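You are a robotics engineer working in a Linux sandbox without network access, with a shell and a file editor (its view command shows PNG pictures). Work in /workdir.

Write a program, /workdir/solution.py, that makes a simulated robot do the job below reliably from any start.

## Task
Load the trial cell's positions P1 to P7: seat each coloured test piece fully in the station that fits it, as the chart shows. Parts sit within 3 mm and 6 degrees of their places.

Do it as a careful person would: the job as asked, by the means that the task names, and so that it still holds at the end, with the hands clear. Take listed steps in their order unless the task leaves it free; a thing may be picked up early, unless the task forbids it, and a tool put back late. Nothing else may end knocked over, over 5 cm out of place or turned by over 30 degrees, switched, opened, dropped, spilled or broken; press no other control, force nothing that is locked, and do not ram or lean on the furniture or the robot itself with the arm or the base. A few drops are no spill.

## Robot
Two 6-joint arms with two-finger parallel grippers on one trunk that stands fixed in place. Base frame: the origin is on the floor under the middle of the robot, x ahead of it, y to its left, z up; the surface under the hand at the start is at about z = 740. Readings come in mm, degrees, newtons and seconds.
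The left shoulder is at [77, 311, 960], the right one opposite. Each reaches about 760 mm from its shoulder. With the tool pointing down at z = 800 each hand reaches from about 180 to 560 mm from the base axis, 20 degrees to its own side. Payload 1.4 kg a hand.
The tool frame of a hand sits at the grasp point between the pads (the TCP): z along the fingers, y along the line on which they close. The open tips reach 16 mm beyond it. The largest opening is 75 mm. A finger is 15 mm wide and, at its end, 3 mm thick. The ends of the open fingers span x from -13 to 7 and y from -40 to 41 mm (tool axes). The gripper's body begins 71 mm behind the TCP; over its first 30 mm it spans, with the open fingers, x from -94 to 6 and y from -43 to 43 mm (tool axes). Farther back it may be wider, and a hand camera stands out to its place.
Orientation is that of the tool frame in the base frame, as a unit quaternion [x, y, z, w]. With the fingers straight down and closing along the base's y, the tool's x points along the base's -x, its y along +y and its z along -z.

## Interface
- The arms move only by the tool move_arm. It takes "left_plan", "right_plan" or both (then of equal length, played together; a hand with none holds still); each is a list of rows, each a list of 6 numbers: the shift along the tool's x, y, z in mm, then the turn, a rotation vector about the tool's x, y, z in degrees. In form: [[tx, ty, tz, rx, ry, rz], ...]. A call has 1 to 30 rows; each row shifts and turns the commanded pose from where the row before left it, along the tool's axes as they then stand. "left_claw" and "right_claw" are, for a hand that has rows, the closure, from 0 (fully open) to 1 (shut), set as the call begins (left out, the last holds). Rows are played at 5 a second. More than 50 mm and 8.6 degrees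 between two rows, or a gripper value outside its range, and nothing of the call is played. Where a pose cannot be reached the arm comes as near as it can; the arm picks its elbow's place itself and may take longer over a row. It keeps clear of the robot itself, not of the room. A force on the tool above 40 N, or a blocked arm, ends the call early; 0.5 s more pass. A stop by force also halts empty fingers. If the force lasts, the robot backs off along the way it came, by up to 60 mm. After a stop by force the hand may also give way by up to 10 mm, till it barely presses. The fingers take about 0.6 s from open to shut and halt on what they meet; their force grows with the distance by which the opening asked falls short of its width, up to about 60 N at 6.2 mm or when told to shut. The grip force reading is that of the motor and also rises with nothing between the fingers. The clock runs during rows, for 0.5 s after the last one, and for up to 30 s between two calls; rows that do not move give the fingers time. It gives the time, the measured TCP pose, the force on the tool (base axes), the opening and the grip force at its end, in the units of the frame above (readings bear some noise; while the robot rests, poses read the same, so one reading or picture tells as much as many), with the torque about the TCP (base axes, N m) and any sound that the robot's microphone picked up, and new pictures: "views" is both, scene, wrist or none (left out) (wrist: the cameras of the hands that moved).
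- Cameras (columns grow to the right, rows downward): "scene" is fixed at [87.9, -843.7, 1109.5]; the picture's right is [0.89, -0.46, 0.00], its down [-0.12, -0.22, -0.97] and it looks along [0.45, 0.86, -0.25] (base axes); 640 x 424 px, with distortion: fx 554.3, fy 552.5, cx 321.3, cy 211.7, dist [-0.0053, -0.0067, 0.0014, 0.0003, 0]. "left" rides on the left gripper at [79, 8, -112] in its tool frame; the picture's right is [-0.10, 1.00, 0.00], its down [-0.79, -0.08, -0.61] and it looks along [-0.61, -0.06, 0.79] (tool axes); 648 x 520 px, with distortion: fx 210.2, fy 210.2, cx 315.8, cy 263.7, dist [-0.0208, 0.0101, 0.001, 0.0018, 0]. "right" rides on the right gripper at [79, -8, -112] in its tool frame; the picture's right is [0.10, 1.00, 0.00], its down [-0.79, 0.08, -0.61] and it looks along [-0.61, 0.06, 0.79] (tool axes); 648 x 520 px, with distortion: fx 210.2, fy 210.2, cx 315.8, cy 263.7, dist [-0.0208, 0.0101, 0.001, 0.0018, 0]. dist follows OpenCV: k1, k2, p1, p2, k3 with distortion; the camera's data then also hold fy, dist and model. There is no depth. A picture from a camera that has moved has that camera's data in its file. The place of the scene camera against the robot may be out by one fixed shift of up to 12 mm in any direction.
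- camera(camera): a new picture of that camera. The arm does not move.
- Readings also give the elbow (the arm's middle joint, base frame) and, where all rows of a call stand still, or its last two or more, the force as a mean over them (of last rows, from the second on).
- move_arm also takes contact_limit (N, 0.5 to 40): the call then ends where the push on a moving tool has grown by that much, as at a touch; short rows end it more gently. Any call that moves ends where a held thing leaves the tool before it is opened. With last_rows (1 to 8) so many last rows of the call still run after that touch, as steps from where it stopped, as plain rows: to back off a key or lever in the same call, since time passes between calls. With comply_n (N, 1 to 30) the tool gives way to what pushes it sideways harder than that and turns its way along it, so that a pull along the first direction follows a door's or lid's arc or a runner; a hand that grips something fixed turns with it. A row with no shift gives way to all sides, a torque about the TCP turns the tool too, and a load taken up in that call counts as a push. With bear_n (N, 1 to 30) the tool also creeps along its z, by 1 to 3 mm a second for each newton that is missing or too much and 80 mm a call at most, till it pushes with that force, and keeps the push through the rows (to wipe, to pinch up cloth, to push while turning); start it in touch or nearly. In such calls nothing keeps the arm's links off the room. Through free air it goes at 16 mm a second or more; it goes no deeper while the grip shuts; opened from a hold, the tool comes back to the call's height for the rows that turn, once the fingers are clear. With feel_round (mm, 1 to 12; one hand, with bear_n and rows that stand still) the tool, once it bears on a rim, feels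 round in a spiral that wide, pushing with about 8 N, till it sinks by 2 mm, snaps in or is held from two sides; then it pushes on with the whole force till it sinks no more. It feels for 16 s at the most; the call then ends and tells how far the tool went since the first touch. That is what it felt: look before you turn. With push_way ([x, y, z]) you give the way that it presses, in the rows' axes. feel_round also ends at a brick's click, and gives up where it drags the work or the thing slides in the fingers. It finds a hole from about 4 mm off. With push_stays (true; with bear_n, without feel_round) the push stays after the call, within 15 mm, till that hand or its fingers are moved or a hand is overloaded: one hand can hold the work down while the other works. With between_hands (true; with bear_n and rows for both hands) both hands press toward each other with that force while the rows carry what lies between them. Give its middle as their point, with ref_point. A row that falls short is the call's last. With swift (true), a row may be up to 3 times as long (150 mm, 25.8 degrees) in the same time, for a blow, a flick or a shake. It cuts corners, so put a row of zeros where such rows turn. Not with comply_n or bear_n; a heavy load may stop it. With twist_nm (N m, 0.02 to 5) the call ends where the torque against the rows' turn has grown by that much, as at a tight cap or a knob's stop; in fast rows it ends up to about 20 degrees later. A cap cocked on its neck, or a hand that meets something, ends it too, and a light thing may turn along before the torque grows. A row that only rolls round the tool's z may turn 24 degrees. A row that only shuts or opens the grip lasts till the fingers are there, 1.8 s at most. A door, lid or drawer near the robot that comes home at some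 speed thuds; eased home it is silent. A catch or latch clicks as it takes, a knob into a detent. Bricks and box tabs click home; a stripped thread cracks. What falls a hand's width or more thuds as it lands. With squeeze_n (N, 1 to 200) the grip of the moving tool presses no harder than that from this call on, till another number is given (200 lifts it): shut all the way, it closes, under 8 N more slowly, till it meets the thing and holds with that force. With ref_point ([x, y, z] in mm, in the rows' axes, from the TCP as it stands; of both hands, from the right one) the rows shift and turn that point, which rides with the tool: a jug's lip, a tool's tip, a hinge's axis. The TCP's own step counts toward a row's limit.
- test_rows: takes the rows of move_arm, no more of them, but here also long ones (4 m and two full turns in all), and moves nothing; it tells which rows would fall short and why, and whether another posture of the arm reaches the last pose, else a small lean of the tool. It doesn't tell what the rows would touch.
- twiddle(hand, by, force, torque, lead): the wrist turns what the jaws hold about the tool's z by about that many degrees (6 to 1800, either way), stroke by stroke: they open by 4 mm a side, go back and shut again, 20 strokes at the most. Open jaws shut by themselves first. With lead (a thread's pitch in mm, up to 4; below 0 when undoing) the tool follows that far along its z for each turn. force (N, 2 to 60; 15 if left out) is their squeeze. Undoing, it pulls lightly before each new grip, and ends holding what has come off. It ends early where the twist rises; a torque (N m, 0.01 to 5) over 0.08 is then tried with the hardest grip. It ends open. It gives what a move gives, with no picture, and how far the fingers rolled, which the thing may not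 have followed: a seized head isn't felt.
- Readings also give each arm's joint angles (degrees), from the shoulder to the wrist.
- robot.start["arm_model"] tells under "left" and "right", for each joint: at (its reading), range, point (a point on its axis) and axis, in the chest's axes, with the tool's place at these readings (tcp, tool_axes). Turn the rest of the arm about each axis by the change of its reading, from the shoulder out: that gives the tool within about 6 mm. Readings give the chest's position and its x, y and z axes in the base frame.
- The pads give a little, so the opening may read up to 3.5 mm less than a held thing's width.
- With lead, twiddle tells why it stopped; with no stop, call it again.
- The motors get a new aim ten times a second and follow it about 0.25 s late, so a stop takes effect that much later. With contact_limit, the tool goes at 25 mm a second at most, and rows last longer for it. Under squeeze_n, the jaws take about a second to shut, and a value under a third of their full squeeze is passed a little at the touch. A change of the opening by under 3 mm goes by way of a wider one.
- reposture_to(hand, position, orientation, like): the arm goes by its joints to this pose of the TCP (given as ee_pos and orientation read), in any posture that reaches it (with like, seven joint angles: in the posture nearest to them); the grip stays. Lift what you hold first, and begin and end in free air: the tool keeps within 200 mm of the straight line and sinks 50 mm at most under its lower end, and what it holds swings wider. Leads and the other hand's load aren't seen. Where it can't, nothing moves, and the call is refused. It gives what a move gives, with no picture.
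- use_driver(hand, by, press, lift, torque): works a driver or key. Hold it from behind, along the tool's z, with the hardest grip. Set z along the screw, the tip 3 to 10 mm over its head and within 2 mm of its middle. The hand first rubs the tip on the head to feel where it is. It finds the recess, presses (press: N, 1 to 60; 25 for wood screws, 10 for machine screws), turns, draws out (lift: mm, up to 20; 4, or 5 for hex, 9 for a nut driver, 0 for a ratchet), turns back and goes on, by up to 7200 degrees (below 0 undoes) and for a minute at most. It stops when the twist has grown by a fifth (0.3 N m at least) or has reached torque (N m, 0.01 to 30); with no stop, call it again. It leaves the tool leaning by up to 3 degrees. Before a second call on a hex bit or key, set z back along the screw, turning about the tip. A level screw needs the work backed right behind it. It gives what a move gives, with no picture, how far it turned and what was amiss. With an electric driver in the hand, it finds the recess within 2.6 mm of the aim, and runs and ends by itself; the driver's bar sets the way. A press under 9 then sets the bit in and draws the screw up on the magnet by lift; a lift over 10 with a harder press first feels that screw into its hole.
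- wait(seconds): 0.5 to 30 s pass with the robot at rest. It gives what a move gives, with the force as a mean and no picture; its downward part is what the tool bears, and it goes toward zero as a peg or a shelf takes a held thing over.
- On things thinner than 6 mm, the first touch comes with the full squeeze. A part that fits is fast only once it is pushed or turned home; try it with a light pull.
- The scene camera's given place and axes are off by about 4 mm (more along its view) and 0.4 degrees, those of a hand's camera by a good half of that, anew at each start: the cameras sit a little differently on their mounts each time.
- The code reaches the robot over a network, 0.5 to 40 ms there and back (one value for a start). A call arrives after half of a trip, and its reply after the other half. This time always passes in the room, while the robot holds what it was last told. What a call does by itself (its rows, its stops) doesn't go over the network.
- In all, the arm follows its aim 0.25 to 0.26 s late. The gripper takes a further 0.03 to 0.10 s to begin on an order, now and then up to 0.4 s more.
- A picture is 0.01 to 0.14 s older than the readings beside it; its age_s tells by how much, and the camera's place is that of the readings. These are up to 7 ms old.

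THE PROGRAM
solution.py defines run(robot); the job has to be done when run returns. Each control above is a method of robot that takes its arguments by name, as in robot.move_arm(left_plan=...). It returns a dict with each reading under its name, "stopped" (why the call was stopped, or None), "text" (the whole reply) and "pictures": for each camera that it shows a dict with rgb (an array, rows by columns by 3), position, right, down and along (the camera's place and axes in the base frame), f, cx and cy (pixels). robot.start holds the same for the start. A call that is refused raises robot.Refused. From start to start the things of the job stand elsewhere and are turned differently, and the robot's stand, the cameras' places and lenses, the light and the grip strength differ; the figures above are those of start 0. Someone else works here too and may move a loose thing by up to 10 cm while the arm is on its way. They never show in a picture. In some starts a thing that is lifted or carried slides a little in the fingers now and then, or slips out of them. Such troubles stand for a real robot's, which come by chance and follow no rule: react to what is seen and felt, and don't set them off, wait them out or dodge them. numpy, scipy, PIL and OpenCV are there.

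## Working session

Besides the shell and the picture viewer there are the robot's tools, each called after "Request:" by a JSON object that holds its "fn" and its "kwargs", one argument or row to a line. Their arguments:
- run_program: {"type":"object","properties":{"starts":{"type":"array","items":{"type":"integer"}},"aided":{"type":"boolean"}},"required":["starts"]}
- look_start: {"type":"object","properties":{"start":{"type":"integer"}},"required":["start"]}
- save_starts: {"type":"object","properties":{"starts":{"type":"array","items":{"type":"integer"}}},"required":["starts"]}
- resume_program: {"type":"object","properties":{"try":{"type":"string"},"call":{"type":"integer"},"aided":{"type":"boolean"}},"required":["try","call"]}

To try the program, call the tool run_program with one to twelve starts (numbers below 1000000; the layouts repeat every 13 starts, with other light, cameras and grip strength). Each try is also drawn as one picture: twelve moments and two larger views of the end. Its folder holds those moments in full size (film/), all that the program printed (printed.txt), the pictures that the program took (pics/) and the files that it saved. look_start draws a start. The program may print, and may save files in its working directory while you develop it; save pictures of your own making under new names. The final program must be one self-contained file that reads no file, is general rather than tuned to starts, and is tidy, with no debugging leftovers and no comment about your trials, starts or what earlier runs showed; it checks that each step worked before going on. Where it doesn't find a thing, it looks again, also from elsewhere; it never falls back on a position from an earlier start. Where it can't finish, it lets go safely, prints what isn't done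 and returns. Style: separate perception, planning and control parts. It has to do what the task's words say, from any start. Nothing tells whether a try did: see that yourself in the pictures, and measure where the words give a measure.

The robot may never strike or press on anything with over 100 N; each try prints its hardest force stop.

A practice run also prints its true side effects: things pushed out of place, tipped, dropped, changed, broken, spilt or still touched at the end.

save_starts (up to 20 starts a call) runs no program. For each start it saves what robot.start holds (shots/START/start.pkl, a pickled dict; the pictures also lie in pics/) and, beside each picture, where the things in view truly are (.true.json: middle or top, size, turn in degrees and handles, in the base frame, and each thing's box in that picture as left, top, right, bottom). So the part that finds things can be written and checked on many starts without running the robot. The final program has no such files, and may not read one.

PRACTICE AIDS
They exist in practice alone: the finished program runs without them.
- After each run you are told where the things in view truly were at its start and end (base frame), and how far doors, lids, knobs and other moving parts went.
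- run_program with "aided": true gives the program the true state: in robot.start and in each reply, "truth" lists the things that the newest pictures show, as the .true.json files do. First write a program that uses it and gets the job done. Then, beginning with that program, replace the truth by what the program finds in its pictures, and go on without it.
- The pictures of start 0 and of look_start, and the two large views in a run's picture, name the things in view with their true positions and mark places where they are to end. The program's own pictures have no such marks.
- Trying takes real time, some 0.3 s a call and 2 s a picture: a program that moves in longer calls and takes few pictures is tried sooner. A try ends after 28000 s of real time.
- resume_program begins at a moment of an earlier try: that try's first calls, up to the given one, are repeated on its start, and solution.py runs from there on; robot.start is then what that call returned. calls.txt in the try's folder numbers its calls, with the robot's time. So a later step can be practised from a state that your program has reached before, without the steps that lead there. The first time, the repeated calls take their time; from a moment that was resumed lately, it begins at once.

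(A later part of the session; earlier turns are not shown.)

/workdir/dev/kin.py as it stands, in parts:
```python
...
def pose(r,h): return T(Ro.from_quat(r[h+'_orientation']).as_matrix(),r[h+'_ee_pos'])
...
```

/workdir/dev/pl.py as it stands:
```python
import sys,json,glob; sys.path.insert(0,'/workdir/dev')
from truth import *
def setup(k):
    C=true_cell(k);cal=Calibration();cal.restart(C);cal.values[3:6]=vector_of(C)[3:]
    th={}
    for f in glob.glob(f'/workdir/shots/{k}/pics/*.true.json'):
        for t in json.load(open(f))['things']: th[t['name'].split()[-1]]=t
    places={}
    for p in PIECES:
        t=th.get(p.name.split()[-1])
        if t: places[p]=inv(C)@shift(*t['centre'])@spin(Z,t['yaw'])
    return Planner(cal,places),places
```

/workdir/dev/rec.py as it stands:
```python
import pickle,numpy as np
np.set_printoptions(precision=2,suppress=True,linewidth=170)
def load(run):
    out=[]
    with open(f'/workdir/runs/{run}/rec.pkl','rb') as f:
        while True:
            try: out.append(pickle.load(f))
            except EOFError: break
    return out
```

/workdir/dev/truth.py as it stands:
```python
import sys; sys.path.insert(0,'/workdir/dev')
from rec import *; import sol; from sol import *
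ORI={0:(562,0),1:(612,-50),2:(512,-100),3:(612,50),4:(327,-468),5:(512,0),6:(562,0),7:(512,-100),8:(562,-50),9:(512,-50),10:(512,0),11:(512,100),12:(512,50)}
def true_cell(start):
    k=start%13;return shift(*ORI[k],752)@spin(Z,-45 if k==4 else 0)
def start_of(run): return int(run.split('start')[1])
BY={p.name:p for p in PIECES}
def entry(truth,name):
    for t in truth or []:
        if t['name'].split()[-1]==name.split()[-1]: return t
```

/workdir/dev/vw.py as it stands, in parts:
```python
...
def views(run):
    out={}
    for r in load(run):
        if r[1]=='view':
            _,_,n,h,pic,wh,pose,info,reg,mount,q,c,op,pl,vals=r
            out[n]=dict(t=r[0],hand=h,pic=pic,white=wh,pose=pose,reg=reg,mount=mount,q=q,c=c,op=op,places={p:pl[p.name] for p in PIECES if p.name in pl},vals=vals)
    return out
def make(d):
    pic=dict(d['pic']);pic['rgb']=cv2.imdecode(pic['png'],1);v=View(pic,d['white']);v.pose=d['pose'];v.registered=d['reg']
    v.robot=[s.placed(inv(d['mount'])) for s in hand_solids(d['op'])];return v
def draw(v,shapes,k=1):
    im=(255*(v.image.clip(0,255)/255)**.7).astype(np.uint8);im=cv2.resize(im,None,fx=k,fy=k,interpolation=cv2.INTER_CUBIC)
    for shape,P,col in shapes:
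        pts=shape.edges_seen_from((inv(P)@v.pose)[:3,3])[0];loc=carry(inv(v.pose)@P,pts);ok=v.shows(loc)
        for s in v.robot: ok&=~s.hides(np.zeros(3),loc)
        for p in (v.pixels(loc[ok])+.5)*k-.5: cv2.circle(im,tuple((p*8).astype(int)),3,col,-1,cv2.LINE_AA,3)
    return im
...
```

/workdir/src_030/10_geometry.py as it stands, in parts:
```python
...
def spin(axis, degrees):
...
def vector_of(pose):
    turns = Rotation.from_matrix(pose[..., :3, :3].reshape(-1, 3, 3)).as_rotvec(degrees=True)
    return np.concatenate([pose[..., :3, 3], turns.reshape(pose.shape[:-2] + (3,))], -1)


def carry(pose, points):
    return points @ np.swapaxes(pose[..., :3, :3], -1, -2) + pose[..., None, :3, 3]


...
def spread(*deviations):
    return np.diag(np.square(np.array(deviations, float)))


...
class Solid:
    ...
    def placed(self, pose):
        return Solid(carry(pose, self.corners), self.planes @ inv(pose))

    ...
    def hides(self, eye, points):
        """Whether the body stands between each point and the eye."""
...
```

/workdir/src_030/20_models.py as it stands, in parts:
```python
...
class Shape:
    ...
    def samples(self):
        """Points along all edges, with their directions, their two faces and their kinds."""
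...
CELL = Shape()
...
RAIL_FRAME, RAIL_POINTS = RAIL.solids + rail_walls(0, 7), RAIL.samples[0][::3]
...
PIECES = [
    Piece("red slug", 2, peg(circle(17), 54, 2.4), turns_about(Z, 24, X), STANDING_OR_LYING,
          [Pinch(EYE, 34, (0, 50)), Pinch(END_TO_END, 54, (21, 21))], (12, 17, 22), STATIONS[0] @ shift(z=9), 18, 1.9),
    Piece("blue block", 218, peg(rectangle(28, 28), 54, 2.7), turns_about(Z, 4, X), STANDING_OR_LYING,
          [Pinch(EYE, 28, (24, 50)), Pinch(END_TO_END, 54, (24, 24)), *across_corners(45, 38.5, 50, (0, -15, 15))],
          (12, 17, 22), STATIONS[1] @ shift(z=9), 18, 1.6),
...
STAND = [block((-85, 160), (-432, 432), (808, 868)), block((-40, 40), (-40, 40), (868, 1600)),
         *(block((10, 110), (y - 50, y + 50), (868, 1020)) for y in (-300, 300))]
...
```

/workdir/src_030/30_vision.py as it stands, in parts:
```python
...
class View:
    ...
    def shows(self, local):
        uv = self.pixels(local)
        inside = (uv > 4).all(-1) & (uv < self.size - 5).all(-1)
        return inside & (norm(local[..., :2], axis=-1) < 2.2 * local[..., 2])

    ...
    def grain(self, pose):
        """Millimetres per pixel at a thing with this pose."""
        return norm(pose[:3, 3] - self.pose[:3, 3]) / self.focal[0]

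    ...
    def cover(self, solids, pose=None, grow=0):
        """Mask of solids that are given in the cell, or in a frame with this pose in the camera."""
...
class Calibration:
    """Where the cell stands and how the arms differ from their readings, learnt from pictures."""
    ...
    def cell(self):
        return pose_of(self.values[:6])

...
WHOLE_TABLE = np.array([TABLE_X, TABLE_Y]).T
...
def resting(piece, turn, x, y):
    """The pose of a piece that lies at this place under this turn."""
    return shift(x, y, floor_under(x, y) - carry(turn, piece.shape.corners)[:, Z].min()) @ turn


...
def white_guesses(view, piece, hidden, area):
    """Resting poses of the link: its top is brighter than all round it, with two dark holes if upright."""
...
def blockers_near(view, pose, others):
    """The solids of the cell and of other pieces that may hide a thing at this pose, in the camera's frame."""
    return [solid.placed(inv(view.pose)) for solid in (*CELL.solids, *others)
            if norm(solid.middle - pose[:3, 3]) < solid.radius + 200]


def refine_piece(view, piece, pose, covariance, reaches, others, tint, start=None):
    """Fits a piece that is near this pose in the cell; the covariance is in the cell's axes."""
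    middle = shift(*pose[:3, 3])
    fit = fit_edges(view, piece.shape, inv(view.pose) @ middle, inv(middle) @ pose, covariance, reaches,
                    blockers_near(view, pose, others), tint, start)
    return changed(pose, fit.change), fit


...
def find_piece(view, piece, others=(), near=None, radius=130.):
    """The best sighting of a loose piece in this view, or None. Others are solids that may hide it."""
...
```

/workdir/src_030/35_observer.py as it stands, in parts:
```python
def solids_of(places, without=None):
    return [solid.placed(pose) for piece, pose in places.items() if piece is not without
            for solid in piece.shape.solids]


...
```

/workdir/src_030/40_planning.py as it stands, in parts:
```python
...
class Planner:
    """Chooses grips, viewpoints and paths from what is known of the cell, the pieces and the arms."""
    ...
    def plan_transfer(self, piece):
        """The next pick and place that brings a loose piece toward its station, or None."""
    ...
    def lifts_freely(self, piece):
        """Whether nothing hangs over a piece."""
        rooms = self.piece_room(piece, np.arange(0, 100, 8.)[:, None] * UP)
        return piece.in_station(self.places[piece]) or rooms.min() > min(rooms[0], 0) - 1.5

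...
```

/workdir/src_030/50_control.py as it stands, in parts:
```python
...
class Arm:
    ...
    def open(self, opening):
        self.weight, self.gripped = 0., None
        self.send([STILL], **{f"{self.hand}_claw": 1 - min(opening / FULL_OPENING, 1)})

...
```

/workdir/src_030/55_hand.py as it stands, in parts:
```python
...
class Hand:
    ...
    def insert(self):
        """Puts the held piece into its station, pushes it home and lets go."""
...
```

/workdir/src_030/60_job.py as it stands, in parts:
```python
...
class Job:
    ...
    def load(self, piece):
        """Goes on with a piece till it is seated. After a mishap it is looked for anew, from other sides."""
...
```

View /workdir/v/g.png

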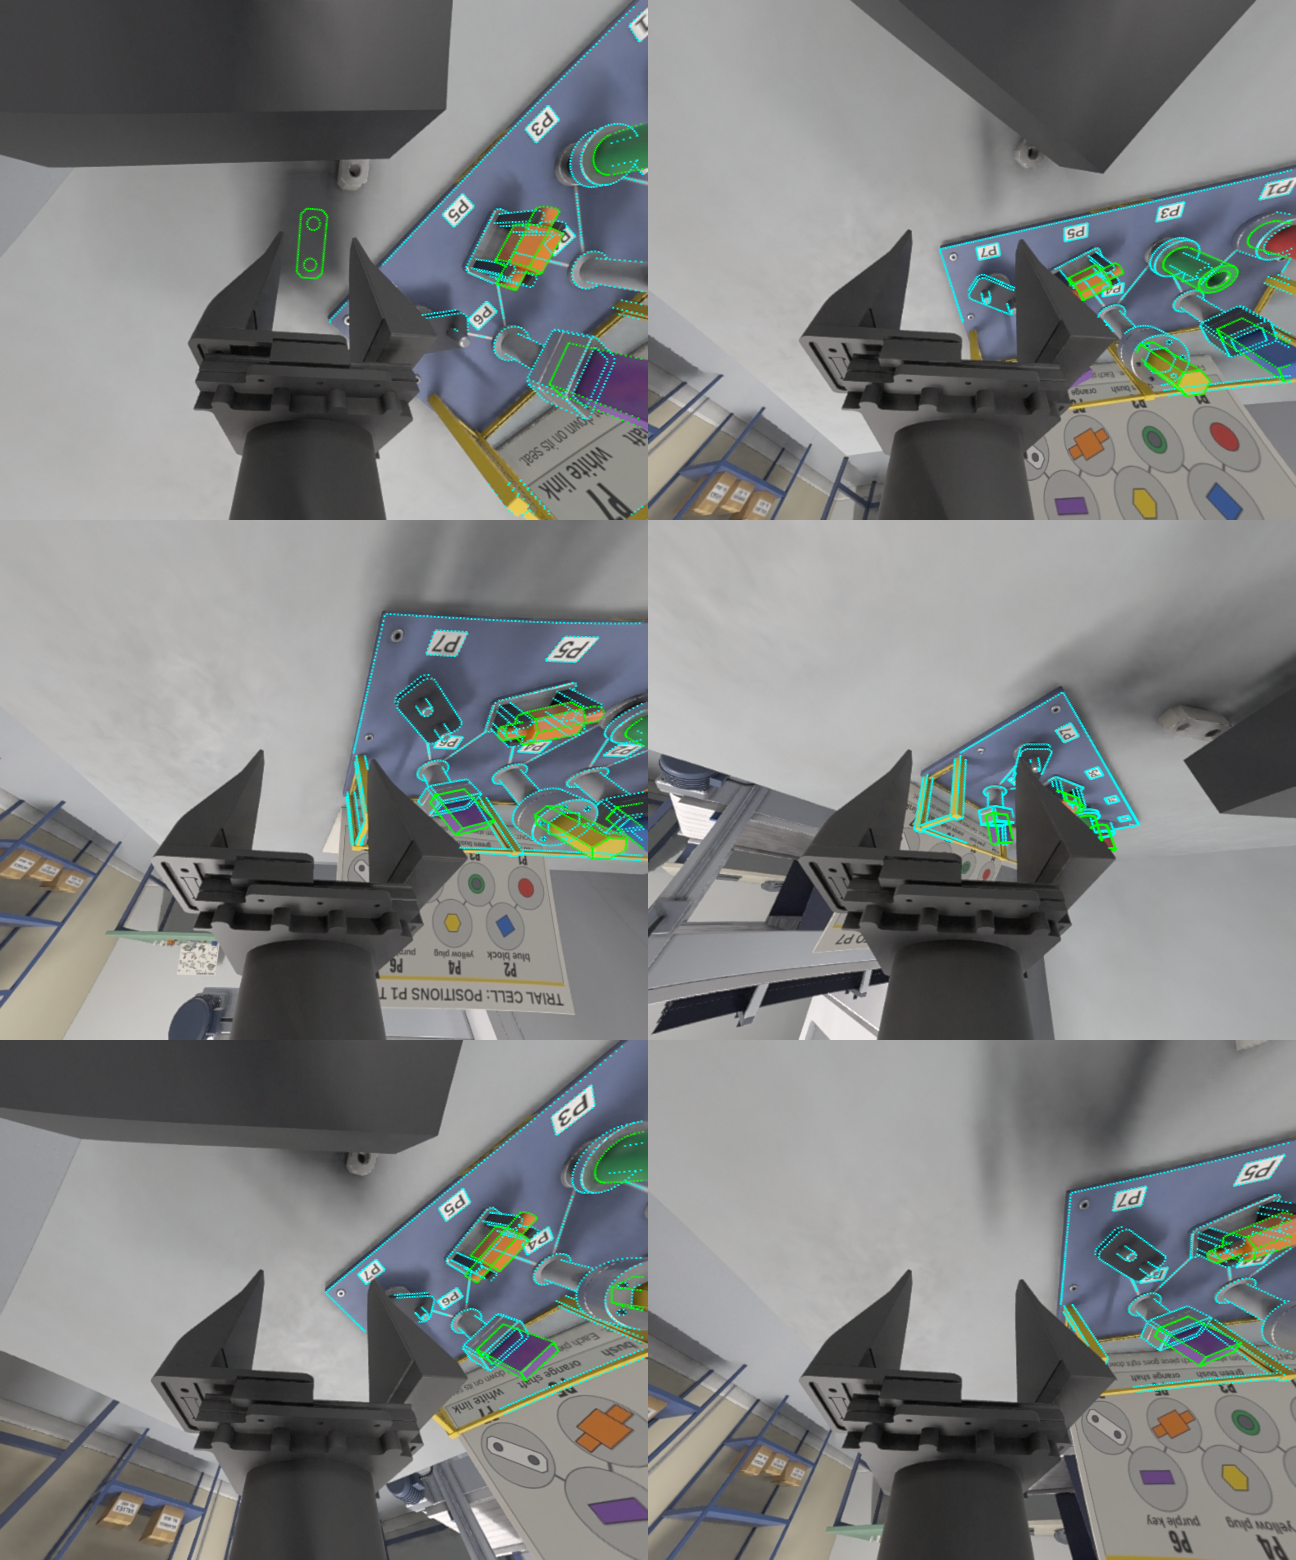

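```bash
cd /workdir && python3 dev/build.py none && cat dev/a35.py | head -40; sed -n 276,359p src/20_models.py; cat src/55_hand.py
```

```text
import sys; sys.path.insert(0,'/workdir/dev')
from a33 import *
pl,places=setup(8);p=PIECES[5];places.update({q:q.seat for q in PIECES[:5]})
places[p]=resting(p,spin(Z,0)@p.rests[1],-77,-354)
for yaw in (60,):
    places[p]=resting(p,spin(Z,yaw)@p.rests[1],-77,-354)
    print(yaw,chain_of(pl,places,p))
plan=None
for yaw in (60,):
    places[p]=resting(p,spin(Z,yaw)@p.rests[1],-77,-354)
    plan=pl.plan_transfer(p)
    if plan.pinch.width==48: break
held=squared_up(p,inv(plan.tool)@places[p],plan.pinch);print(held)
st=pl.place_site('right',p,p.seat);print([cheapest_grip(pl.place_site(h,p,p.seat)) for h in SIDES])
for goal in pl.table_poses(p,('right','right'),p.rests):
    pose,c=pl.plan_placing('right',p,held,plan.pinch,goal);r=pl.pick_site('right',p,goal)
    print(goal[:3,3],goal[2,:3],goal[:2,2],round(c,1),cheapest_grip(r)[0].round(1),cheapest_grip(r,st)[0].round(1))
]


# ---- the robot; its hand is given in the tool frame

FULL_OPENING = 75.
FINGER_FRONT, FINGER_TIP = 6., 16.
FINGER_LEVELS = np.array([14., 8., 0., -8., -20., -35., -50., -60.])
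FINGER_THICKNESS = np.array([3.3, 4.3, 5.8, 7., 11.4, 17.9, 23.8, 23.7])
FINGER_BACK = np.array([-5.3, -11., -17.9, -23., -30.3, -40.9])
FINGER_PROFILE = np.array([(6, 16), (-5, 16), (-20, -2), (-40, -26), (-60, -42), (-92, -52), (-92, -63),
                           (6, -63)], float)
BODY_PROFILE = np.array([(6, -60), (-94, -60), (-94, -101), (6, -101)], float)
CAMERA_PROFILE = np.array([(6, -115), (62, -113), (74, -98), (98, -118), (86, -132)], float)
HAND_BODY = [block((-94, 8), (-66, 66), (-101, -60)), block((-75, -13), (-31, 31), (-200, -101))]


def finger_thickness(z):
    return np.interp(-z, -FINGER_LEVELS, FINGER_THICKNESS)


def finger_shape(opening):
    """The outline of the two fingers as the hand's own camera sees it."""
    shape, facing = Shape(spacing=2.), unit(np.array([1., 0., -.5]))
    front = np.full(len(FINGER_LEVELS), FINGER_FRONT)
    for side in (-1, 1):
        ridge = np.c_[front, side * (opening / 2 + FINGER_THICKNESS), FINGER_LEVELS]
        back = np.c_[FINGER_BACK, np.full(6, side * opening / 2), FINGER_LEVELS[:6]]
        tip = np.array([[FINGER_FRONT, side * (opening / 2 + y), FINGER_TIP] for y in (.5, 2)])
        for line in (ridge, back, tip):
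            shape.lines(line[:-1], line[1:], facing, facing)
    return shape


def hand_solids(opening):
    """What hides things from the hand's camera, drawn a little too large."""
    profile = FINGER_PROFILE[[0, 1, 2, 3, 6, 7]] + [1, 1.5]
    fingers = [Solid(np.array([[x, side * (opening / 2 + y), z] for x, z in profile
                               for y in (1, finger_thickness(z) + 1.5)])) for side in (-1, 1)]
    return fingers + HAND_BODY


def sight_line(hand):
    """Points on the way from the hand's camera to what it holds."""
    return np.linspace([79., 8 * SIDES[hand], -112.], [0., 0., 12.], 12)[1:-3]


def points_round(profile, spacing):
    edges = zip(profile, np.roll(profile, -1, 0))
    return np.vstack([np.linspace(a, b, int(norm(b - a) / spacing) + 1, endpoint=False) for a, b in edges])


FINGER_RIM, BODY_RIM, CAMERA_RIM = (points_round(profile, spacing) for profile, spacing in
                                    ((FINGER_PROFILE, 8), (BODY_PROFILE, 15), (CAMERA_PROFILE, 12)))


def hand_points(hand, opening):
    """Points on the skin of the gripper and its camera."""
    depth = finger_thickness(FINGER_RIM[:, 1])
    layers = [(FINGER_RIM, side * (opening / 2 + y)) for side in (-1, 1) for y in (0, depth)]
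    layers += [(BODY_RIM, y) for y in np.linspace(-43, 43, 6)]
    layers += [(CAMERA_RIM, 8 * SIDES[hand] + y) for y in (-14, 0, 14)]
    return np.vstack([np.insert(rim, 1, y, axis=1) for rim, y in layers])


def around(points, size):
    """The solid that wraps cubes of this half size at the points."""
    return Solid((np.asarray(points)[:, None] + block(*[(-size, size)] * 3).corners).reshape(-1, 3))


STAND = [block((-85, 160), (-432, 432), (808, 868)), block((-40, 40), (-40, 40), (868, 1600)),
         *(block((10, 110), (y - 50, y + 50), (868, 1020)) for y in (-300, 300))]


def arm_solids(hand, joints):
    """Rough base-frame bodies of an arm: upper arm, forearm, wrist, gripper and camera."""
    elbow, bend, wrist, tool = arm_frames(hand, joints)
    knuckle = carry(elbow, np.array([[0., 0., 0.], [0., 0., FOREARM_RISE]]))
    motors = carry(wrist, np.array([[0., 0., 0.], [0., 0., 65.], [70., 0., 0.]]))
    gripper = [[x, y, z] for y in (-50, 50) for x, z in FINGER_PROFILE[[0, 1, 5]]]
    gripper = np.vstack([gripper, HAND_BODY[0].corners])
    camera = np.vstack([np.insert(CAMERA_PROFILE, 1, y, axis=1) for y in (-22, 22)])
    return [around([shoulder_of(hand), elbow[:3, 3]], 38), around([*knuckle, bend[:3, 3]], 38),
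            around([bend[:3, 3], *motors], 34), Solid(carry(tool, gripper)), Solid(carry(tool, camera))]


CARRYING_PACE = .4

# Where a piece is offered to its station, one try after another: along the line of sight, across it, and turned.
TRIES = [(0, 0, 0), (0, 0, 0), (1.8, 0, 0), (-1.8, 0, 0), (0, 0, 3), (0, 0, -3), (0, 1.5, 0), (0, -1.5, 0),
         (3.4, 0, 0), (-3.4, 0, 0)]


class Hand:
    """An arm that works in the cell's frame, guided by its camera."""

    def __init__(self, arm, observer, planner):
        self.name, self.arm, self.observer, self.planner = arm.hand, arm, observer, planner
        self.calibration = observer.calibration
        self.trim = np.zeros(6)     # what the last picture showed the calibration to be off by, here
        self.sees_cell = False      # whether that picture could be fitted to the cell
        self.piece = None           # the piece in the jaws
        self.grasp = None           # how it sits there
        self.pinch = None           # the way in which the jaws last closed

    @property
    def held(self):
        return self.grasp and self.grasp.pose

    @property
    def tool(self):
        return self.tool_for(self.arm.joints)

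    def tool_for(self, joints):
        return self.calibration.tool(self.name, joints + self.trim, self.arm.lag)

    def readings_for(self, tool):
        joints = self.calibration.readings_for(self.name, tool) - self.trim
        if np.isnan(joints).any() or joint_room(joints).min() < -4:
            raise Mishap(f"the {self.name} hand cannot reach its aim")
        return joints

    def look(self, touching=False):
        """Takes a picture; measures in it where the hand is and how its piece sits in the jaws."""
        view = self.observer.hand_view(self.name, self.arm.picture(), self.piece, self.held, not touching)
        seen = joints_for(self.name, self.calibration.cell @ view.pose @ inv(self.observer.mounts[self.name]))
        known = self.arm.joints + self.calibration.joint_error(self.name, self.arm.joints, self.arm.lag)
        self.trim, self.sees_cell = np.nan_to_num(seen - known), view.registered
        if self.piece is not None:
            self.observer.refine_grasp(view, self.name, self.piece, self.grasp)
        return view

    # ---- coarse moves

    def travel_to_joints(self, joints, margin=TRAVEL_CLEARANCE):
        self.trim = np.zeros(6)
        for _ in range(3):
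            if np.abs(joints - self.arm.joints).max() < 2:
                return
            self.arm.anchor()
            ends = self.name, self.arm.joints, joints, self.arm.opening
            if (self.arm.follow(self.planner.carrying_route(*ends, self.piece, self.held), CARRYING_PACE) if self.piece
                    else self.arm.follow(self.planner.route(*ends, margin=margin))):
                return
        raise Mishap(f"the {self.name} arm does not get to its aim")

    def travel(self, tool, margin=TRAVEL_CLEARANCE):
        self.trim = np.zeros(6)
        self.travel_to_joints(self.readings_for(tool), margin)

    def park(self):
        self.travel_to_joints(PARKED)

    def stride(self, tool):
        """Goes straight to a pose, to a few millimetres."""
        self.arm.follow(self.readings_for(line_between(self.tool, tool)), .5)

    def withdraw(self, distance, upward=UP):
        """Draws the hand straight back, as far as the arm allows."""
        path = self.calibration.readings_for(self.name, line_between(self.tool, moved(self.tool, distance * upward)))
        path = path[:1 + np.cumprod(joint_room(path[1:]) > 0).sum()] - self.trim
        if len(path) > 1:
            self.arm.follow(path, .5)

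    # ---- fine moves. The shoulder swings a spot on the tool along an arc, and taps on the wrist shift that arc.

    def miss(self, aim, spot, joints=None):
        """Shift and turn of the tool from its aim, at a spot and in its axes; the spot's z is the way up."""
        return vector_of(inv(spot) @ self.tool_for(self.arm.joints if joints is None else joints) @ inv(aim) @ spot)

    def arc(self, aim, spot):
        """The change of shoulder and wrist that leads to the aim, and how far the shoulder alone would miss it."""
        miss, slopes = with_slopes(partial(self.miss, aim, spot), self.arm.joints)
        joints = self.arm.joints - SHOULDER_ONLY * miss[Z] / slopes[Z, 1]
        miss, slopes = with_slopes(partial(self.miss, aim, spot), joints)
        change = least_squares(slopes, -miss, (.2, .2, .2, 2, 2, 2), (0, 30, 0, 3, 3, .7))
        return joints + change - self.arm.joints, miss - slopes[:, 1] * miss[Z] / slopes[Z, 1]

    def tap_in(self, aim, spot, slack):
        start = self.arm.joints
        for _ in range(10):
            change, miss = self.arc(aim, spot)
            if norm(miss[:2]) < slack:
                return
            self.arm.tap(change)
            if np.abs(self.arm.joints - start)[:3].max() > CREEP:
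                dbg("NOTE creep", self.arm.joints - start)
                return self.arm.anchor()

    def nudge(self, aim, across, along):
        """Corrects the hand's place in free air till it is this near to its aim, across and along the way up."""
        spot, extra = shift(*aim[:3, 3]), 0.
        for _ in range(4):
            miss = self.miss(aim, spot)
            if norm(miss[:3]) > 14 or norm(miss[3:]) > 4:
                self.stride(aim)
            self.tap_in(aim, spot, across)
            if abs(self.miss(aim, spot)[Z]) < along:
                return
            angle = self.arc(aim, spot)[0][1]
            extra = extra * (extra * angle > 0) + min(.15 * np.sign(angle), 0)
            self.arm.swing(np.clip(angle + extra, -3, 3))
            extra += .2 * np.sign(angle)

    # ---- picking

    def sight(self, piece):
        """Looks at the piece that the hand is about to take; its pose."""
        last, sighting = self.observer.places[piece], self.observer.track(self.look(), piece)
        if sighting is None:
            raise Mishap(f"the {piece.name} is no longer where it was")
        sighting.pose = piece.like(sighting.pose, last)
        self.observer.note(piece, sighting)
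        if norm(sighting.pose[:3, 3] - last[:3, 3]) > 12 or norm(vector_of(inv(last) @ sighting.pose)[3:]) > 15:
            raise Mishap(f"the {piece.name} has moved")
        return sighting.pose

    def reach(self, piece, plan):
        """Comes down round a piece from the hover over it; returns the piece's pose in the tool."""
        pose = self.observer.places[piece]
        relative, upward = inv(pose) @ plan.tool, way_out(plan.tool, plan.upward)
        top = (carry(pose, piece.shape.corners) - plan.tool[:3, 3]) @ upward
        for height, across, along in ((top.max() + FINGER_TIP + 8, 2., 6.), (0, 1., 2.2)):
            self.stride(moved(pose @ relative, (height + 2) * upward))
            for _ in range(3):
                self.nudge(moved(pose @ relative, height * upward), across, along)
                pose = self.sight(piece)
                aim = moved(pose @ relative, height * upward)
                miss = self.miss(aim, shift(*aim[:3, 3]))
                dbg("pick", piece, height, miss)
                if norm(miss[:2]) < across + along / 2 + .5 and abs(miss[Z]) < along + .8:
                    break
        return inv(self.tool) @ pose

    def pick(self, piece, plan):
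        before = self.reach(piece, plan)
        self.pinch = plan.pinch
        self.arm.grip()
        dbg("gripped", self, piece, plan, before)
        if not .6 * plan.pinch.width < self.arm.opening < plan.pinch.width + 6:
            raise Mishap(f"the jaws did not close on the {piece.name}")
        self.piece, self.arm.gripped, self.arm.weight = piece, self.arm.opening, piece.weight
        self.grasp = Grasp(squared_up(piece, before, plan.pinch), plan.pinch, self.arm.opening)
        self.observer.forget(piece)
        self.withdraw(HOVER, plan.upward)
        self.look()

    # ---- placing

    def come_over(self, goal, height, upward):
        """Carries the piece over its goal; returns the like pose that suits the way it is held."""
        for _ in range(3):
            pose = self.planner.plan_placing(self.name, self.piece, self.held, self.pinch, goal)[0]
            if pose is None:
                raise Mishap(f"the {self.piece.name} cannot be placed as it is held")
            planned = self.held
            self.travel(moved(pose, height * upward) @ inv(planned))
            self.look()
            slide = vector_of(self.held @ inv(planned))
            if norm(slide[:3]) < 3 and norm(slide[3:]) < 4:
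                break
        return pose

    def line_up(self, pose, spot, slack):
        """Holds the piece a little over a pose, on the arc along which the shoulder will bring it there."""
        for _ in range(3):
            aim = pose @ inv(self.held)
            joints = self.readings_for(aim)
            slopes = with_slopes(partial(self.miss, aim, spot), joints)[1]
            joints = joints + SHOULDER_ONLY * MOUTH_GAP / slopes[Z, 1]
            if norm(self.tool_for(joints)[:3, 3] - self.tool[:3, 3]) > 8:
                self.stride(self.tool_for(joints))
            self.arm.settle(joints)
            for _ in range(4):
                self.look()
                aim = pose @ inv(self.held)
                miss, gap = self.arc(aim, spot)[1], self.miss(aim, spot)[Z]
                dbg("line_up", self, np.r_[miss[:2], gap, miss[3:]])
                if norm(miss[:2]) > 6 or norm(miss[3:]) > 2 + slack or not 3 < gap < 3 * MOUTH_GAP:
                    break
                if norm(miss[:2]) < slack + .4:
                    return
                self.tap_in(aim, spot, slack)

    def lower(self, pose, spot):
        """Swings the piece down to a pose, or till it touches."""
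        aim = pose @ inv(self.held)
        for beyond in (3, 5):
            if self.miss(aim, spot)[Z] > 1.5:
                miss, slopes = with_slopes(partial(self.miss, aim, spot), self.arm.joints)
                self.arm.swing(-(miss[Z] + beyond) / slopes[Z, 1])
        dbg("lowered", self, self.miss(aim, spot))

    def press(self, pose, spot, force):
        """Pushes the piece toward a pose, shaking it; returns how far over that it ends."""
        aim, upward = pose @ inv(self.held), spot[:3, Z]
        height = max(self.miss(aim, spot)[Z] - 4, 0)
        self.arm.shake(self.readings_for(moved(aim, height * upward)), np.r_[.5, .5, np.full(8, 1.)],
                       -force * self.calibration.cell[:3, :3] @ upward)
        dbg("pressed", self, self.miss(aim, spot))
        return self.miss(aim, spot)[Z]

    def let_go(self, upward, joints, force=0 * UP):
        """Eases the arm at these joint angles, opens the jaws and draws the hand back."""
        self.observer.places[self.piece] = self.tool @ self.held
        self.arm.relax(joints, self.calibration.cell[:3, :3] @ force)
        self.piece = self.grasp = None
        self.arm.open(self.pinch.release)
        self.withdraw(HOVER, way_out(self.tool, upward))

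    def leave_in_station(self, seat):
        """Lets a seated piece go. One that would roll is left leaning on one side of its forks."""
        piece = self.piece
        if not piece.rolls:
            return self.let_go(piece.axis, self.arm.joints)
        leaning = piece.seat @ shift(y=-.5) @ spin(X, 1.2) @ inv(piece.seat) @ seat
        self.let_go(piece.axis, self.readings_for(leaning @ inv(self.held)), -2 * piece.seat[:3, Y])

    def put_down(self, goal=None):
        """Stands the held piece on the table, at the goal if one is given."""
        goal = self.planner.plan_rest(self.name, self.piece, self.held, self.pinch)[0] if goal is None else goal
        if goal is None:
            raise Mishap(f"there is no place to set the {self.piece.name} down")
        pose = self.come_over(goal, HOVER, UP)
        spot = shift(*pose[:2, 3], floor_under(*pose[:2, 3]))
        self.line_up(pose, spot, 2.)
        self.lower(pose, spot)
        self.press(pose, spot, 1.5)
        self.let_go(UP, self.arm.joints)

    def insert(self):
        """Puts the held piece into its station, pushes it home and lets go."""
        piece = self.piece
        seat = self.come_over(piece.seat, piece.stroke + OVER_STATION, piece.axis)
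        foot = piece.seat @ shift(z=piece.shape.corners[:, Z].min())
        depth = (piece.stroke - 1) * piece.axis
        sight = way_across((self.tool @ self.observer.mounts[self.name])[:3, 3] - foot[:3, 3], piece.axis)
        for along, across, turn in TRIES:
            offset = along * sight + across * np.cross(piece.axis, sight)
            pose, spot = moved(seat @ spin(Z, turn), offset), moved(foot, offset)
            self.line_up(moved(pose, depth), moved(spot, depth), .45)
            if not self.sees_cell:
                raise Mishap(f"the station of the {piece.name} cannot be made out")
            self.lower(moved(pose, depth), moved(spot, depth))
            height = np.inf
            for force in (2, 3, 4, 6, 8):
                before, height = height, self.press(pose, spot, force)
                if height < .7 or (before - height < .5 and not 2.5 < height < piece.stroke - 4):
                    break
            self.look(touching=True)
            dbg("inside", self, self.miss(seat @ inv(self.held), foot))
            if self.miss(seat @ inv(self.held), foot)[Z] < piece.stroke / 2:
                return self.leave_in_station(seat)
            self.withdraw(piece.stroke + MOUTH_GAP - height, piece.axis)
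        raise Mishap(f"the {piece.name} does not go into its station")

    def back_off(self):
        """After a mishap: draws the hand into free air, with its piece if it still has it."""
        self.arm.anchor()
        if self.piece is not None and self.arm.has_lost:
            self.observer.hints[self.piece] = (self.tool @ self.held)[:3, 3]
            self.piece = self.grasp = self.arm.gripped = None
            self.arm.weight = 0.
        elif self.piece is None and self.pinch and self.arm.opening < self.pinch.release - 5:
            self.arm.open(self.pinch.release)
        if self.tool[Z, 3] < 170:
            self.withdraw(HOVER, way_out(self.tool, UP) if self.piece is None else UP)
```

```bash
cd /workdir && cat dev/a33.py; cat > dev/a40.py <<'EOF'
import sys; sys.path.insert(0,'/workdir/dev')
from vw import *
import time
V=views('030_start95');d=V[78]
cal=Calibration();cal.values=d['vals']
places=dict(d['places']);link=PIECES[6]
print(vector_of(cal.cell))
# true pose in base
for n in (75,76,78,81):
    v=make(V[n]);print(n,v.registered,v.pose[:3,3])
pl=Planner(cal,places)
base=np.array([148,-413,751.]);c=carry(inv(cal.cell),base[None])[0];print(c)
yawc=vector_of(cal.cell)[5]
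P=resting(link,spin(Z,82-yawc),*c[:2]);print(P)
ims=[]
for n in (75,76,78,81):
    v=make(V[n]);im=draw(v,[(link.shape,P,(0,255,0))])
    m=v.cover([s.placed(inv(cal.cell)) for s in STAND[:1]]).astype(np.uint8)
    cs,_=cv2.findContours(m,cv2.RETR_LIST,cv2.CHAIN_APPROX_NONE);cv2.drawContours(im,cs,-1,(255,0,0),1)
    ims.append(im)
cv2.imwrite('/workdir/v/g.png',(np.vstack([np.hstack(ims[k:k+2]) for k in range(0,len(ims),2)]))[...,::-1])
places[link]=P
t=time.time();print(pl.lifts_freely(link));plan=pl.plan_transfer(link);print(plan,time.time()-t)
EOF
OPENBLAS_NUM_THREADS=1 python3 dev/a40.py
```

```text
"""whole plan chains on synthetic rests: a33.py first last"""
import sys,time,pickle; sys.path.insert(0,'/workdir/dev')
from pl import *
np.set_printoptions(precision=1,suppress=True,linewidth=200)
R=pickle.load(open('/workdir/dev/rests1.pkl','rb'));PL={}
def chain_of(pl,places,p):
    out=''
    for step in range(5):
        t=time.time();plan=pl.plan_transfer(p);t=time.time()-t
        if plan is None: return out+f' NONE({t:.0f}s)'
        out+=f' | {plan.hand[0]} c{plan.cost:.0f} w{plan.pinch.width:.0f}+{plan.pinch.room:.0f} l{np.degrees(np.arccos(-plan.tool[2,2])):.0f} {t:.0f}s'
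        if plan.goal is None: return out+' seated'
        g=plan.goal;h=carry(g,p.shape.corners)[:,2].min()+12;out+=f' ->{"up" if abs(g[2,2])>.9 else "ly"}'+(f' h{h:.0f}' if h>1 else '');places[p]=moved(g,-h*UP)
    return out+' LOOP'
if __name__=='__main__':
  for n in range(int(sys.argv[1]),int(sys.argv[2])):
    k,P=R[n];p=PIECES[k]
    lay=(n//10+n)%13
    if lay not in PL: PL[lay]=setup(lay);PL[lay]+=(dict(PL[lay][1]),)
    pl,places,first=PL[lay];places.clear();places.update(first);places.update({q:q.seat for q in PIECES[:k]});places[p]=P
    if any(norm(places[q][:3,3]-P[:3,3])<50 for q in PIECES[k+1:] if q in places): continue
    print(n,'L',lay,p.name.split()[1],P[:3,3].round(),P[2,:3],chain_of(pl,places,p),flush=True)
[ 325.8 -456.9  751.    -0.3    1.   -43.7]
75 True [-149.8 -175.4  204.1]
76 True [-172.5 -174.2  242.5]
78 True [ -90.2 -381.4  197.5]
81 True [-167.4 -158.2  243.4]
[-158.9  -91.    -3.1]
[[  -0.6   -0.8    0.  -158.9]
 [   0.8   -0.6    0.   -91. ]
 [   0.     0.     1.    -1. ]
 [   0.     0.     0.     1. ]]
False
Transfer(hand='right', pinch=Pinch(turn=array([[1., 0., 0., 0.],
       [0., 1., 0., 0.],
       [0., 0., 1., 0.],
       [0., 0., 0., 1.]]), width=24, face=(54, 20), cost=0.0, room=9.0, on_corners=False), tool=array([[  -0.5,    0.8,   -0.3, -145.5],
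       [   0.7,    0.6,    0.4, -109.6],
       [   0.5,    0. ,   -0.9,    9. ],
       [   0. ,    0. ,    0. ,    1. ]]), upward=array([ 0.6, -0.8,  0.3]), goal=array([[   0.9,   -0.5,    0. ,  -10. ],
       [   0.5,    0.9,    0. , -360. ],
       [   0. ,    0. ,    1. ,   -1. ],
       [   0. ,    0. ,    0. ,    1. ]]), cost=np.float64(20.90111173444867)) 3.486750602722168
```

View /workdir/v/g.png

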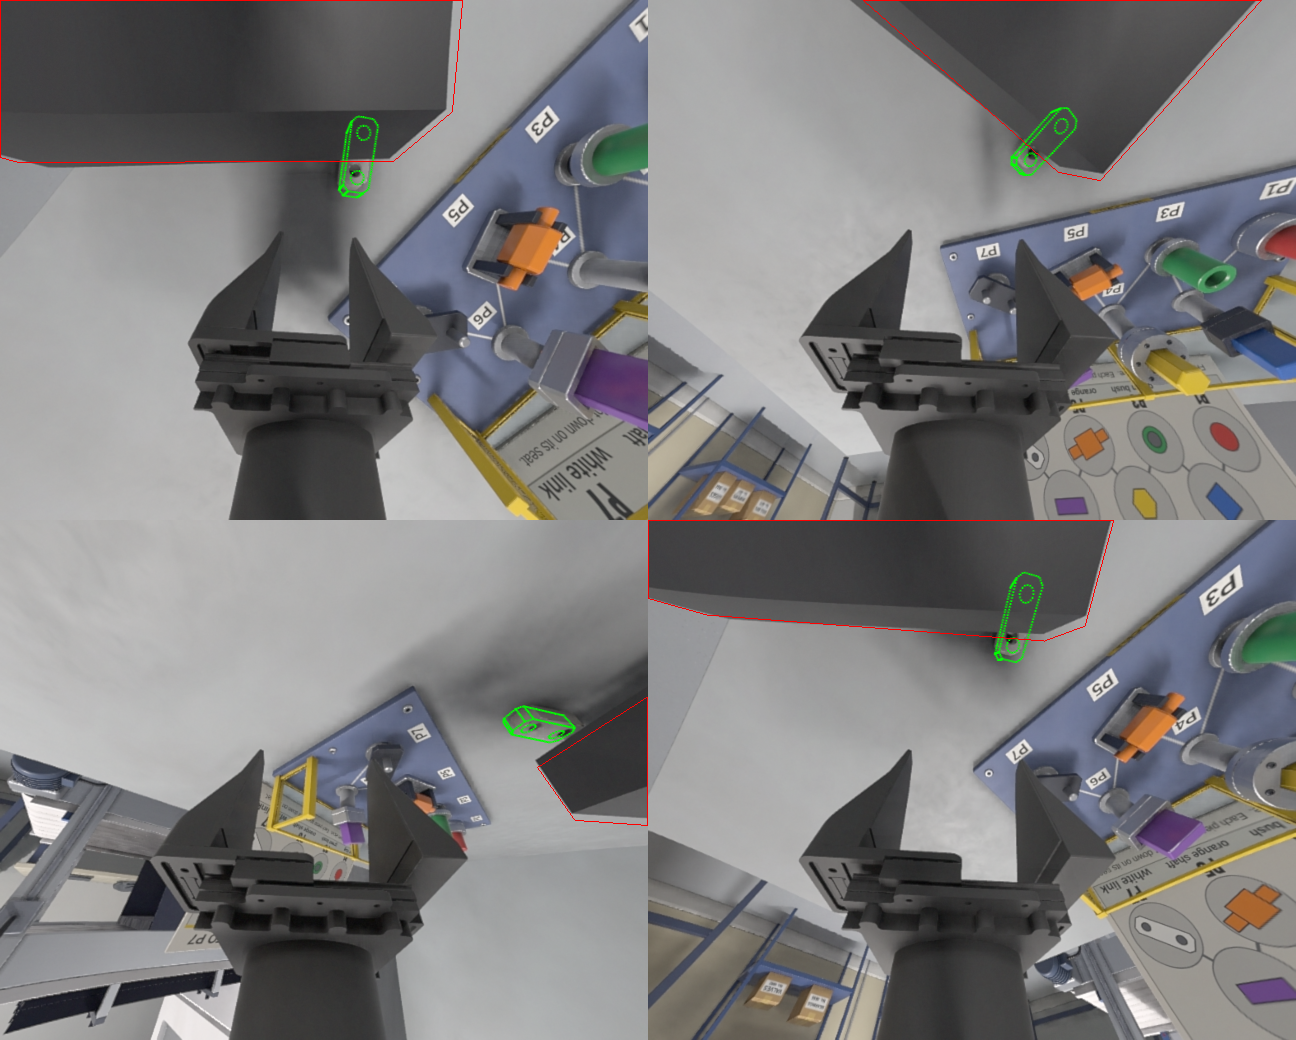

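```bash
cd /workdir && cat > dev/a41.py <<'EOF'
import sys; sys.path.insert(0,'/workdir/dev')
from vw import *
import time
V=views('030_start95');link=PIECES[6]
P=resting(link,spin(Z,82+43.7),-158.9,-91)
for n,d in V.items():
    if n<75: continue
    v=make(d);cal=Calibration();cal.values=d['vals']
    v.robot+=[s.placed(inv(cal.cell@v.pose)) for s in STAND]
    loc=carry(inv(v.pose)@P,link.shape.samples[0]);ok=v.shows(loc)
    for s in (*v.robot,*blockers_near(v,P,[])): ok&=~s.hides(np.zeros(3),loc)
    if ok.mean()<.2: continue
    others=solids_of(d['places'],link)
    hidden = v.robot_mask | v.cover([*CELL.solids, *RAIL_FRAME, *others], grow=1)
    g=white_guesses(v,link,hidden,WHOLE_TABLE)
    near=[(round(float(s),2),round(norm(q[:3,3]-P[:3,3]))) for s,q in g[:5]]
    pose,fit=refine_piece(v,link,P,spread(8,8,1,.3,.3,12),(5,4,3,2,2),others,None)
    s=find_piece(v,link,others)
    print(n,d['hand'][0],d['reg'],'vis %.2f grain %.2f'%(ok.mean(),v.grain(P)),near,'q %.2f n %d'%(fit.quality,fit.count),(pose-P)[:2,3].round(1),s and (round(s.score,2),round(norm(s.pose[:3,3]-P[:3,3]))))
    if n>135: break
EOF
OPENBLAS_NUM_THREADS=1 python3 dev/a41.py
```

```text
75 r True vis 0.49 grain 1.06 [(0.64, 120), (0.63, 120), (0.63, 155), (0.62, 121), (0.61, 123)] q 0.38 n 109 [-3.4 -0.6] None
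76 r True vis 0.44 grain 1.23 [(0.61, 111), (0.59, 70), (0.58, 165), (0.57, 73), (0.53, 158)] q 0.48 n 67 [-7.6  1.7] None
78 r True vis 1.00 grain 1.71 [(0.61, 41), (0.6, 38), (0.59, 4), (0.58, 1), (0.56, 93)] q 0.73 n 213 [-6.1  2.4] (np.float64(0.66), 7)
80 r True vis 0.41 grain 1.64 [(0.87, 666), (0.86, 666), (0.75, 670), (0.75, 667), (0.73, 669)] q 0.79 n 57 [-5.   3.5] None
81 r True vis 0.42 grain 1.21 [(0.62, 176), (0.61, 159), (0.57, 162), (0.54, 162), (0.54, 179)] q 0.66 n 62 [-6.8  2.3] None
83 r True vis 1.00 grain 1.80 [(1.0, 732), (1.0, 735), (0.98, 733), (0.95, 732), (0.94, 733)] q 0.51 n 198 [ 0.2 -5.9] None
90 r True vis 0.36 grain 1.68 [(0.57, 176), (0.55, 116), (0.52, 156), (0.5, 165), (0.45, 104)] q 0.76 n 51 [-6.2  3.2] None
95 r True vis 0.41 grain 1.19 [(0.73, 522), (0.64, 161), (0.63, 524), (0.59, 523), (0.57, 111)] q 0.22 n 79 [-2.  -2.5] None
98 r True vis 0.36 grain 1.36 [(0.57, 249), (0.54, 85), (0.54, 84), (0.52, 253), (0.52, 254)] q 0.89 n 63 [-6.1  2.9] None
102 r True vis 0.44 grain 1.23 [(0.59, 71), (0.58, 165), (0.56, 75), (0.55, 164), (0.54, 176)] q 0.28 n 83 [-2.8 -2.4] None
103 r True vis 0.45 grain 1.43 [(0.67, 111), (0.66, 110), (0.65, 239), (0.62, 244), (0.62, 244)] q 0.66 n 89 [-6.2  4.2] None
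104 r True vis 0.29 grain 1.44 [(0.75, 620), (0.72, 622), (0.72, 618), (0.71, 618), (0.7, 618)] q 0.33 n 48 [ 0.  -3.7] (np.float64(0.63), 640)
109 r True vis 0.38 grain 1.55 [(0.55, 246), (0.53, 262), (0.51, 255), (0.51, 259), (0.51, 245)] q 0.20 n 71 [-0.5 -2.7] None
111 l True vis 0.23 grain 3.23 [(0.82, 769), (0.79, 313), (0.79, 317), (0.79, 766), (0.78, 768)] q 0.97 n 39 [-6.5  4.5] (np.float64(0.71), 762)
114 r True vis 0.43 grain 1.21 [(0.62, 111), (0.61, 158), (0.54, 162), (0.53, 167), (0.51, 57)] q 0.33 n 69 [-4.5 -0.4] None
116 r True vis 0.46 grain 1.43 [(0.63, 142), (0.6, 99), (0.6, 140), (0.58, 140), (0.58, 140)] q 0.34 n 88 [-10.6  -3.6] None
119 r True vis 0.46 grain 1.36 [(0.77, 729), (0.75, 729), (0.71, 89), (0.68, 88), (0.66, 86)] q 0.39 n 84 [-6.2  2.7] (np.float64(0.55), 361)
121 r True vis 0.30 grain 1.60 [(0.78, 121), (0.71, 115), (0.7, 115), (0.69, 114), (0.63, 119)] q 0.93 n 27 [-5.9  2.9] (np.float64(0.42), 361)
122 r True vis 0.42 grain 1.19 [(0.6, 120), (0.54, 235), (0.54, 67), (0.54, 65), (0.53, 118)] q 0.56 n 63 [-5.2  2. ] None
131 r True vis 0.34 grain 1.60 [(0.61, 159), (0.6, 107), (0.59, 164), (0.55, 258), (0.55, 245)] q 0.26 n 62 [3.5 1.4] None
138 r True vis 0.43 grain 1.21 [(0.58, 112), (0.57, 158), (0.54, 57), (0.52, 78), (0.52, 167)] q 0.62 n 63 [-8.5  0.9] None
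```

```bash
cd /workdir && cat dev/pl.py; ls shots/4 shots/4/pics; python3 - <<'EOF'
import json,glob,numpy as np
for s in range(13):
    P={}
    for f in glob.glob(f'/workdir/shots/{s}/pics/*.true.json'):
        d=json.load(open(f))
        for t in (d if isinstance(d,list) else d.get('things',d)):
            P[t['name']]=t
    out=[]
    for n,t in P.items():
        if any(k in n for k in ('slug','block','bush','plug','shaft','key','link')) and 'P' not in n[:1]:
            m=t.get('middle') or t.get('top');dx=max(m[0]-160,0);dy=max(abs(m[1])-432,0)
            out.append(f"{n.split()[-1]}({m[0]:.0f},{m[1]:.0f}) d{np.hypot(dx,dy):.0f}")
    print(s,' '.join(out))
EOF
```

```text
import sys,json,glob; sys.path.insert(0,'/workdir/dev')
from truth import *
def setup(k):
    C=true_cell(k);cal=Calibration();cal.restart(C);cal.values[3:6]=vector_of(C)[3:]
    th={}
    for f in glob.glob(f'/workdir/shots/{k}/pics/*.true.json'):
        for t in json.load(open(f))['things']: th[t['name'].split()[-1]]=t
    places={}
    for p in PIECES:
        t=th.get(p.name.split()[-1])
        if t: places[p]=inv(C)@shift(*t['centre'])@spin(Z,t['yaw'])
    return Planner(cal,places),places
shots/4:
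pics
start.pkl

shots/4/pics:
000_left.json
000_left.png
000_left.true.json
000_right.json
000_right.png
000_right.true.json
000_scene.json
000_scene.png
000_scene.true.jsonTraceback (most recent call last):
  File "<stdin>", line 11, in <module>
TypeError: 'NoneType' object is not subscriptable
```

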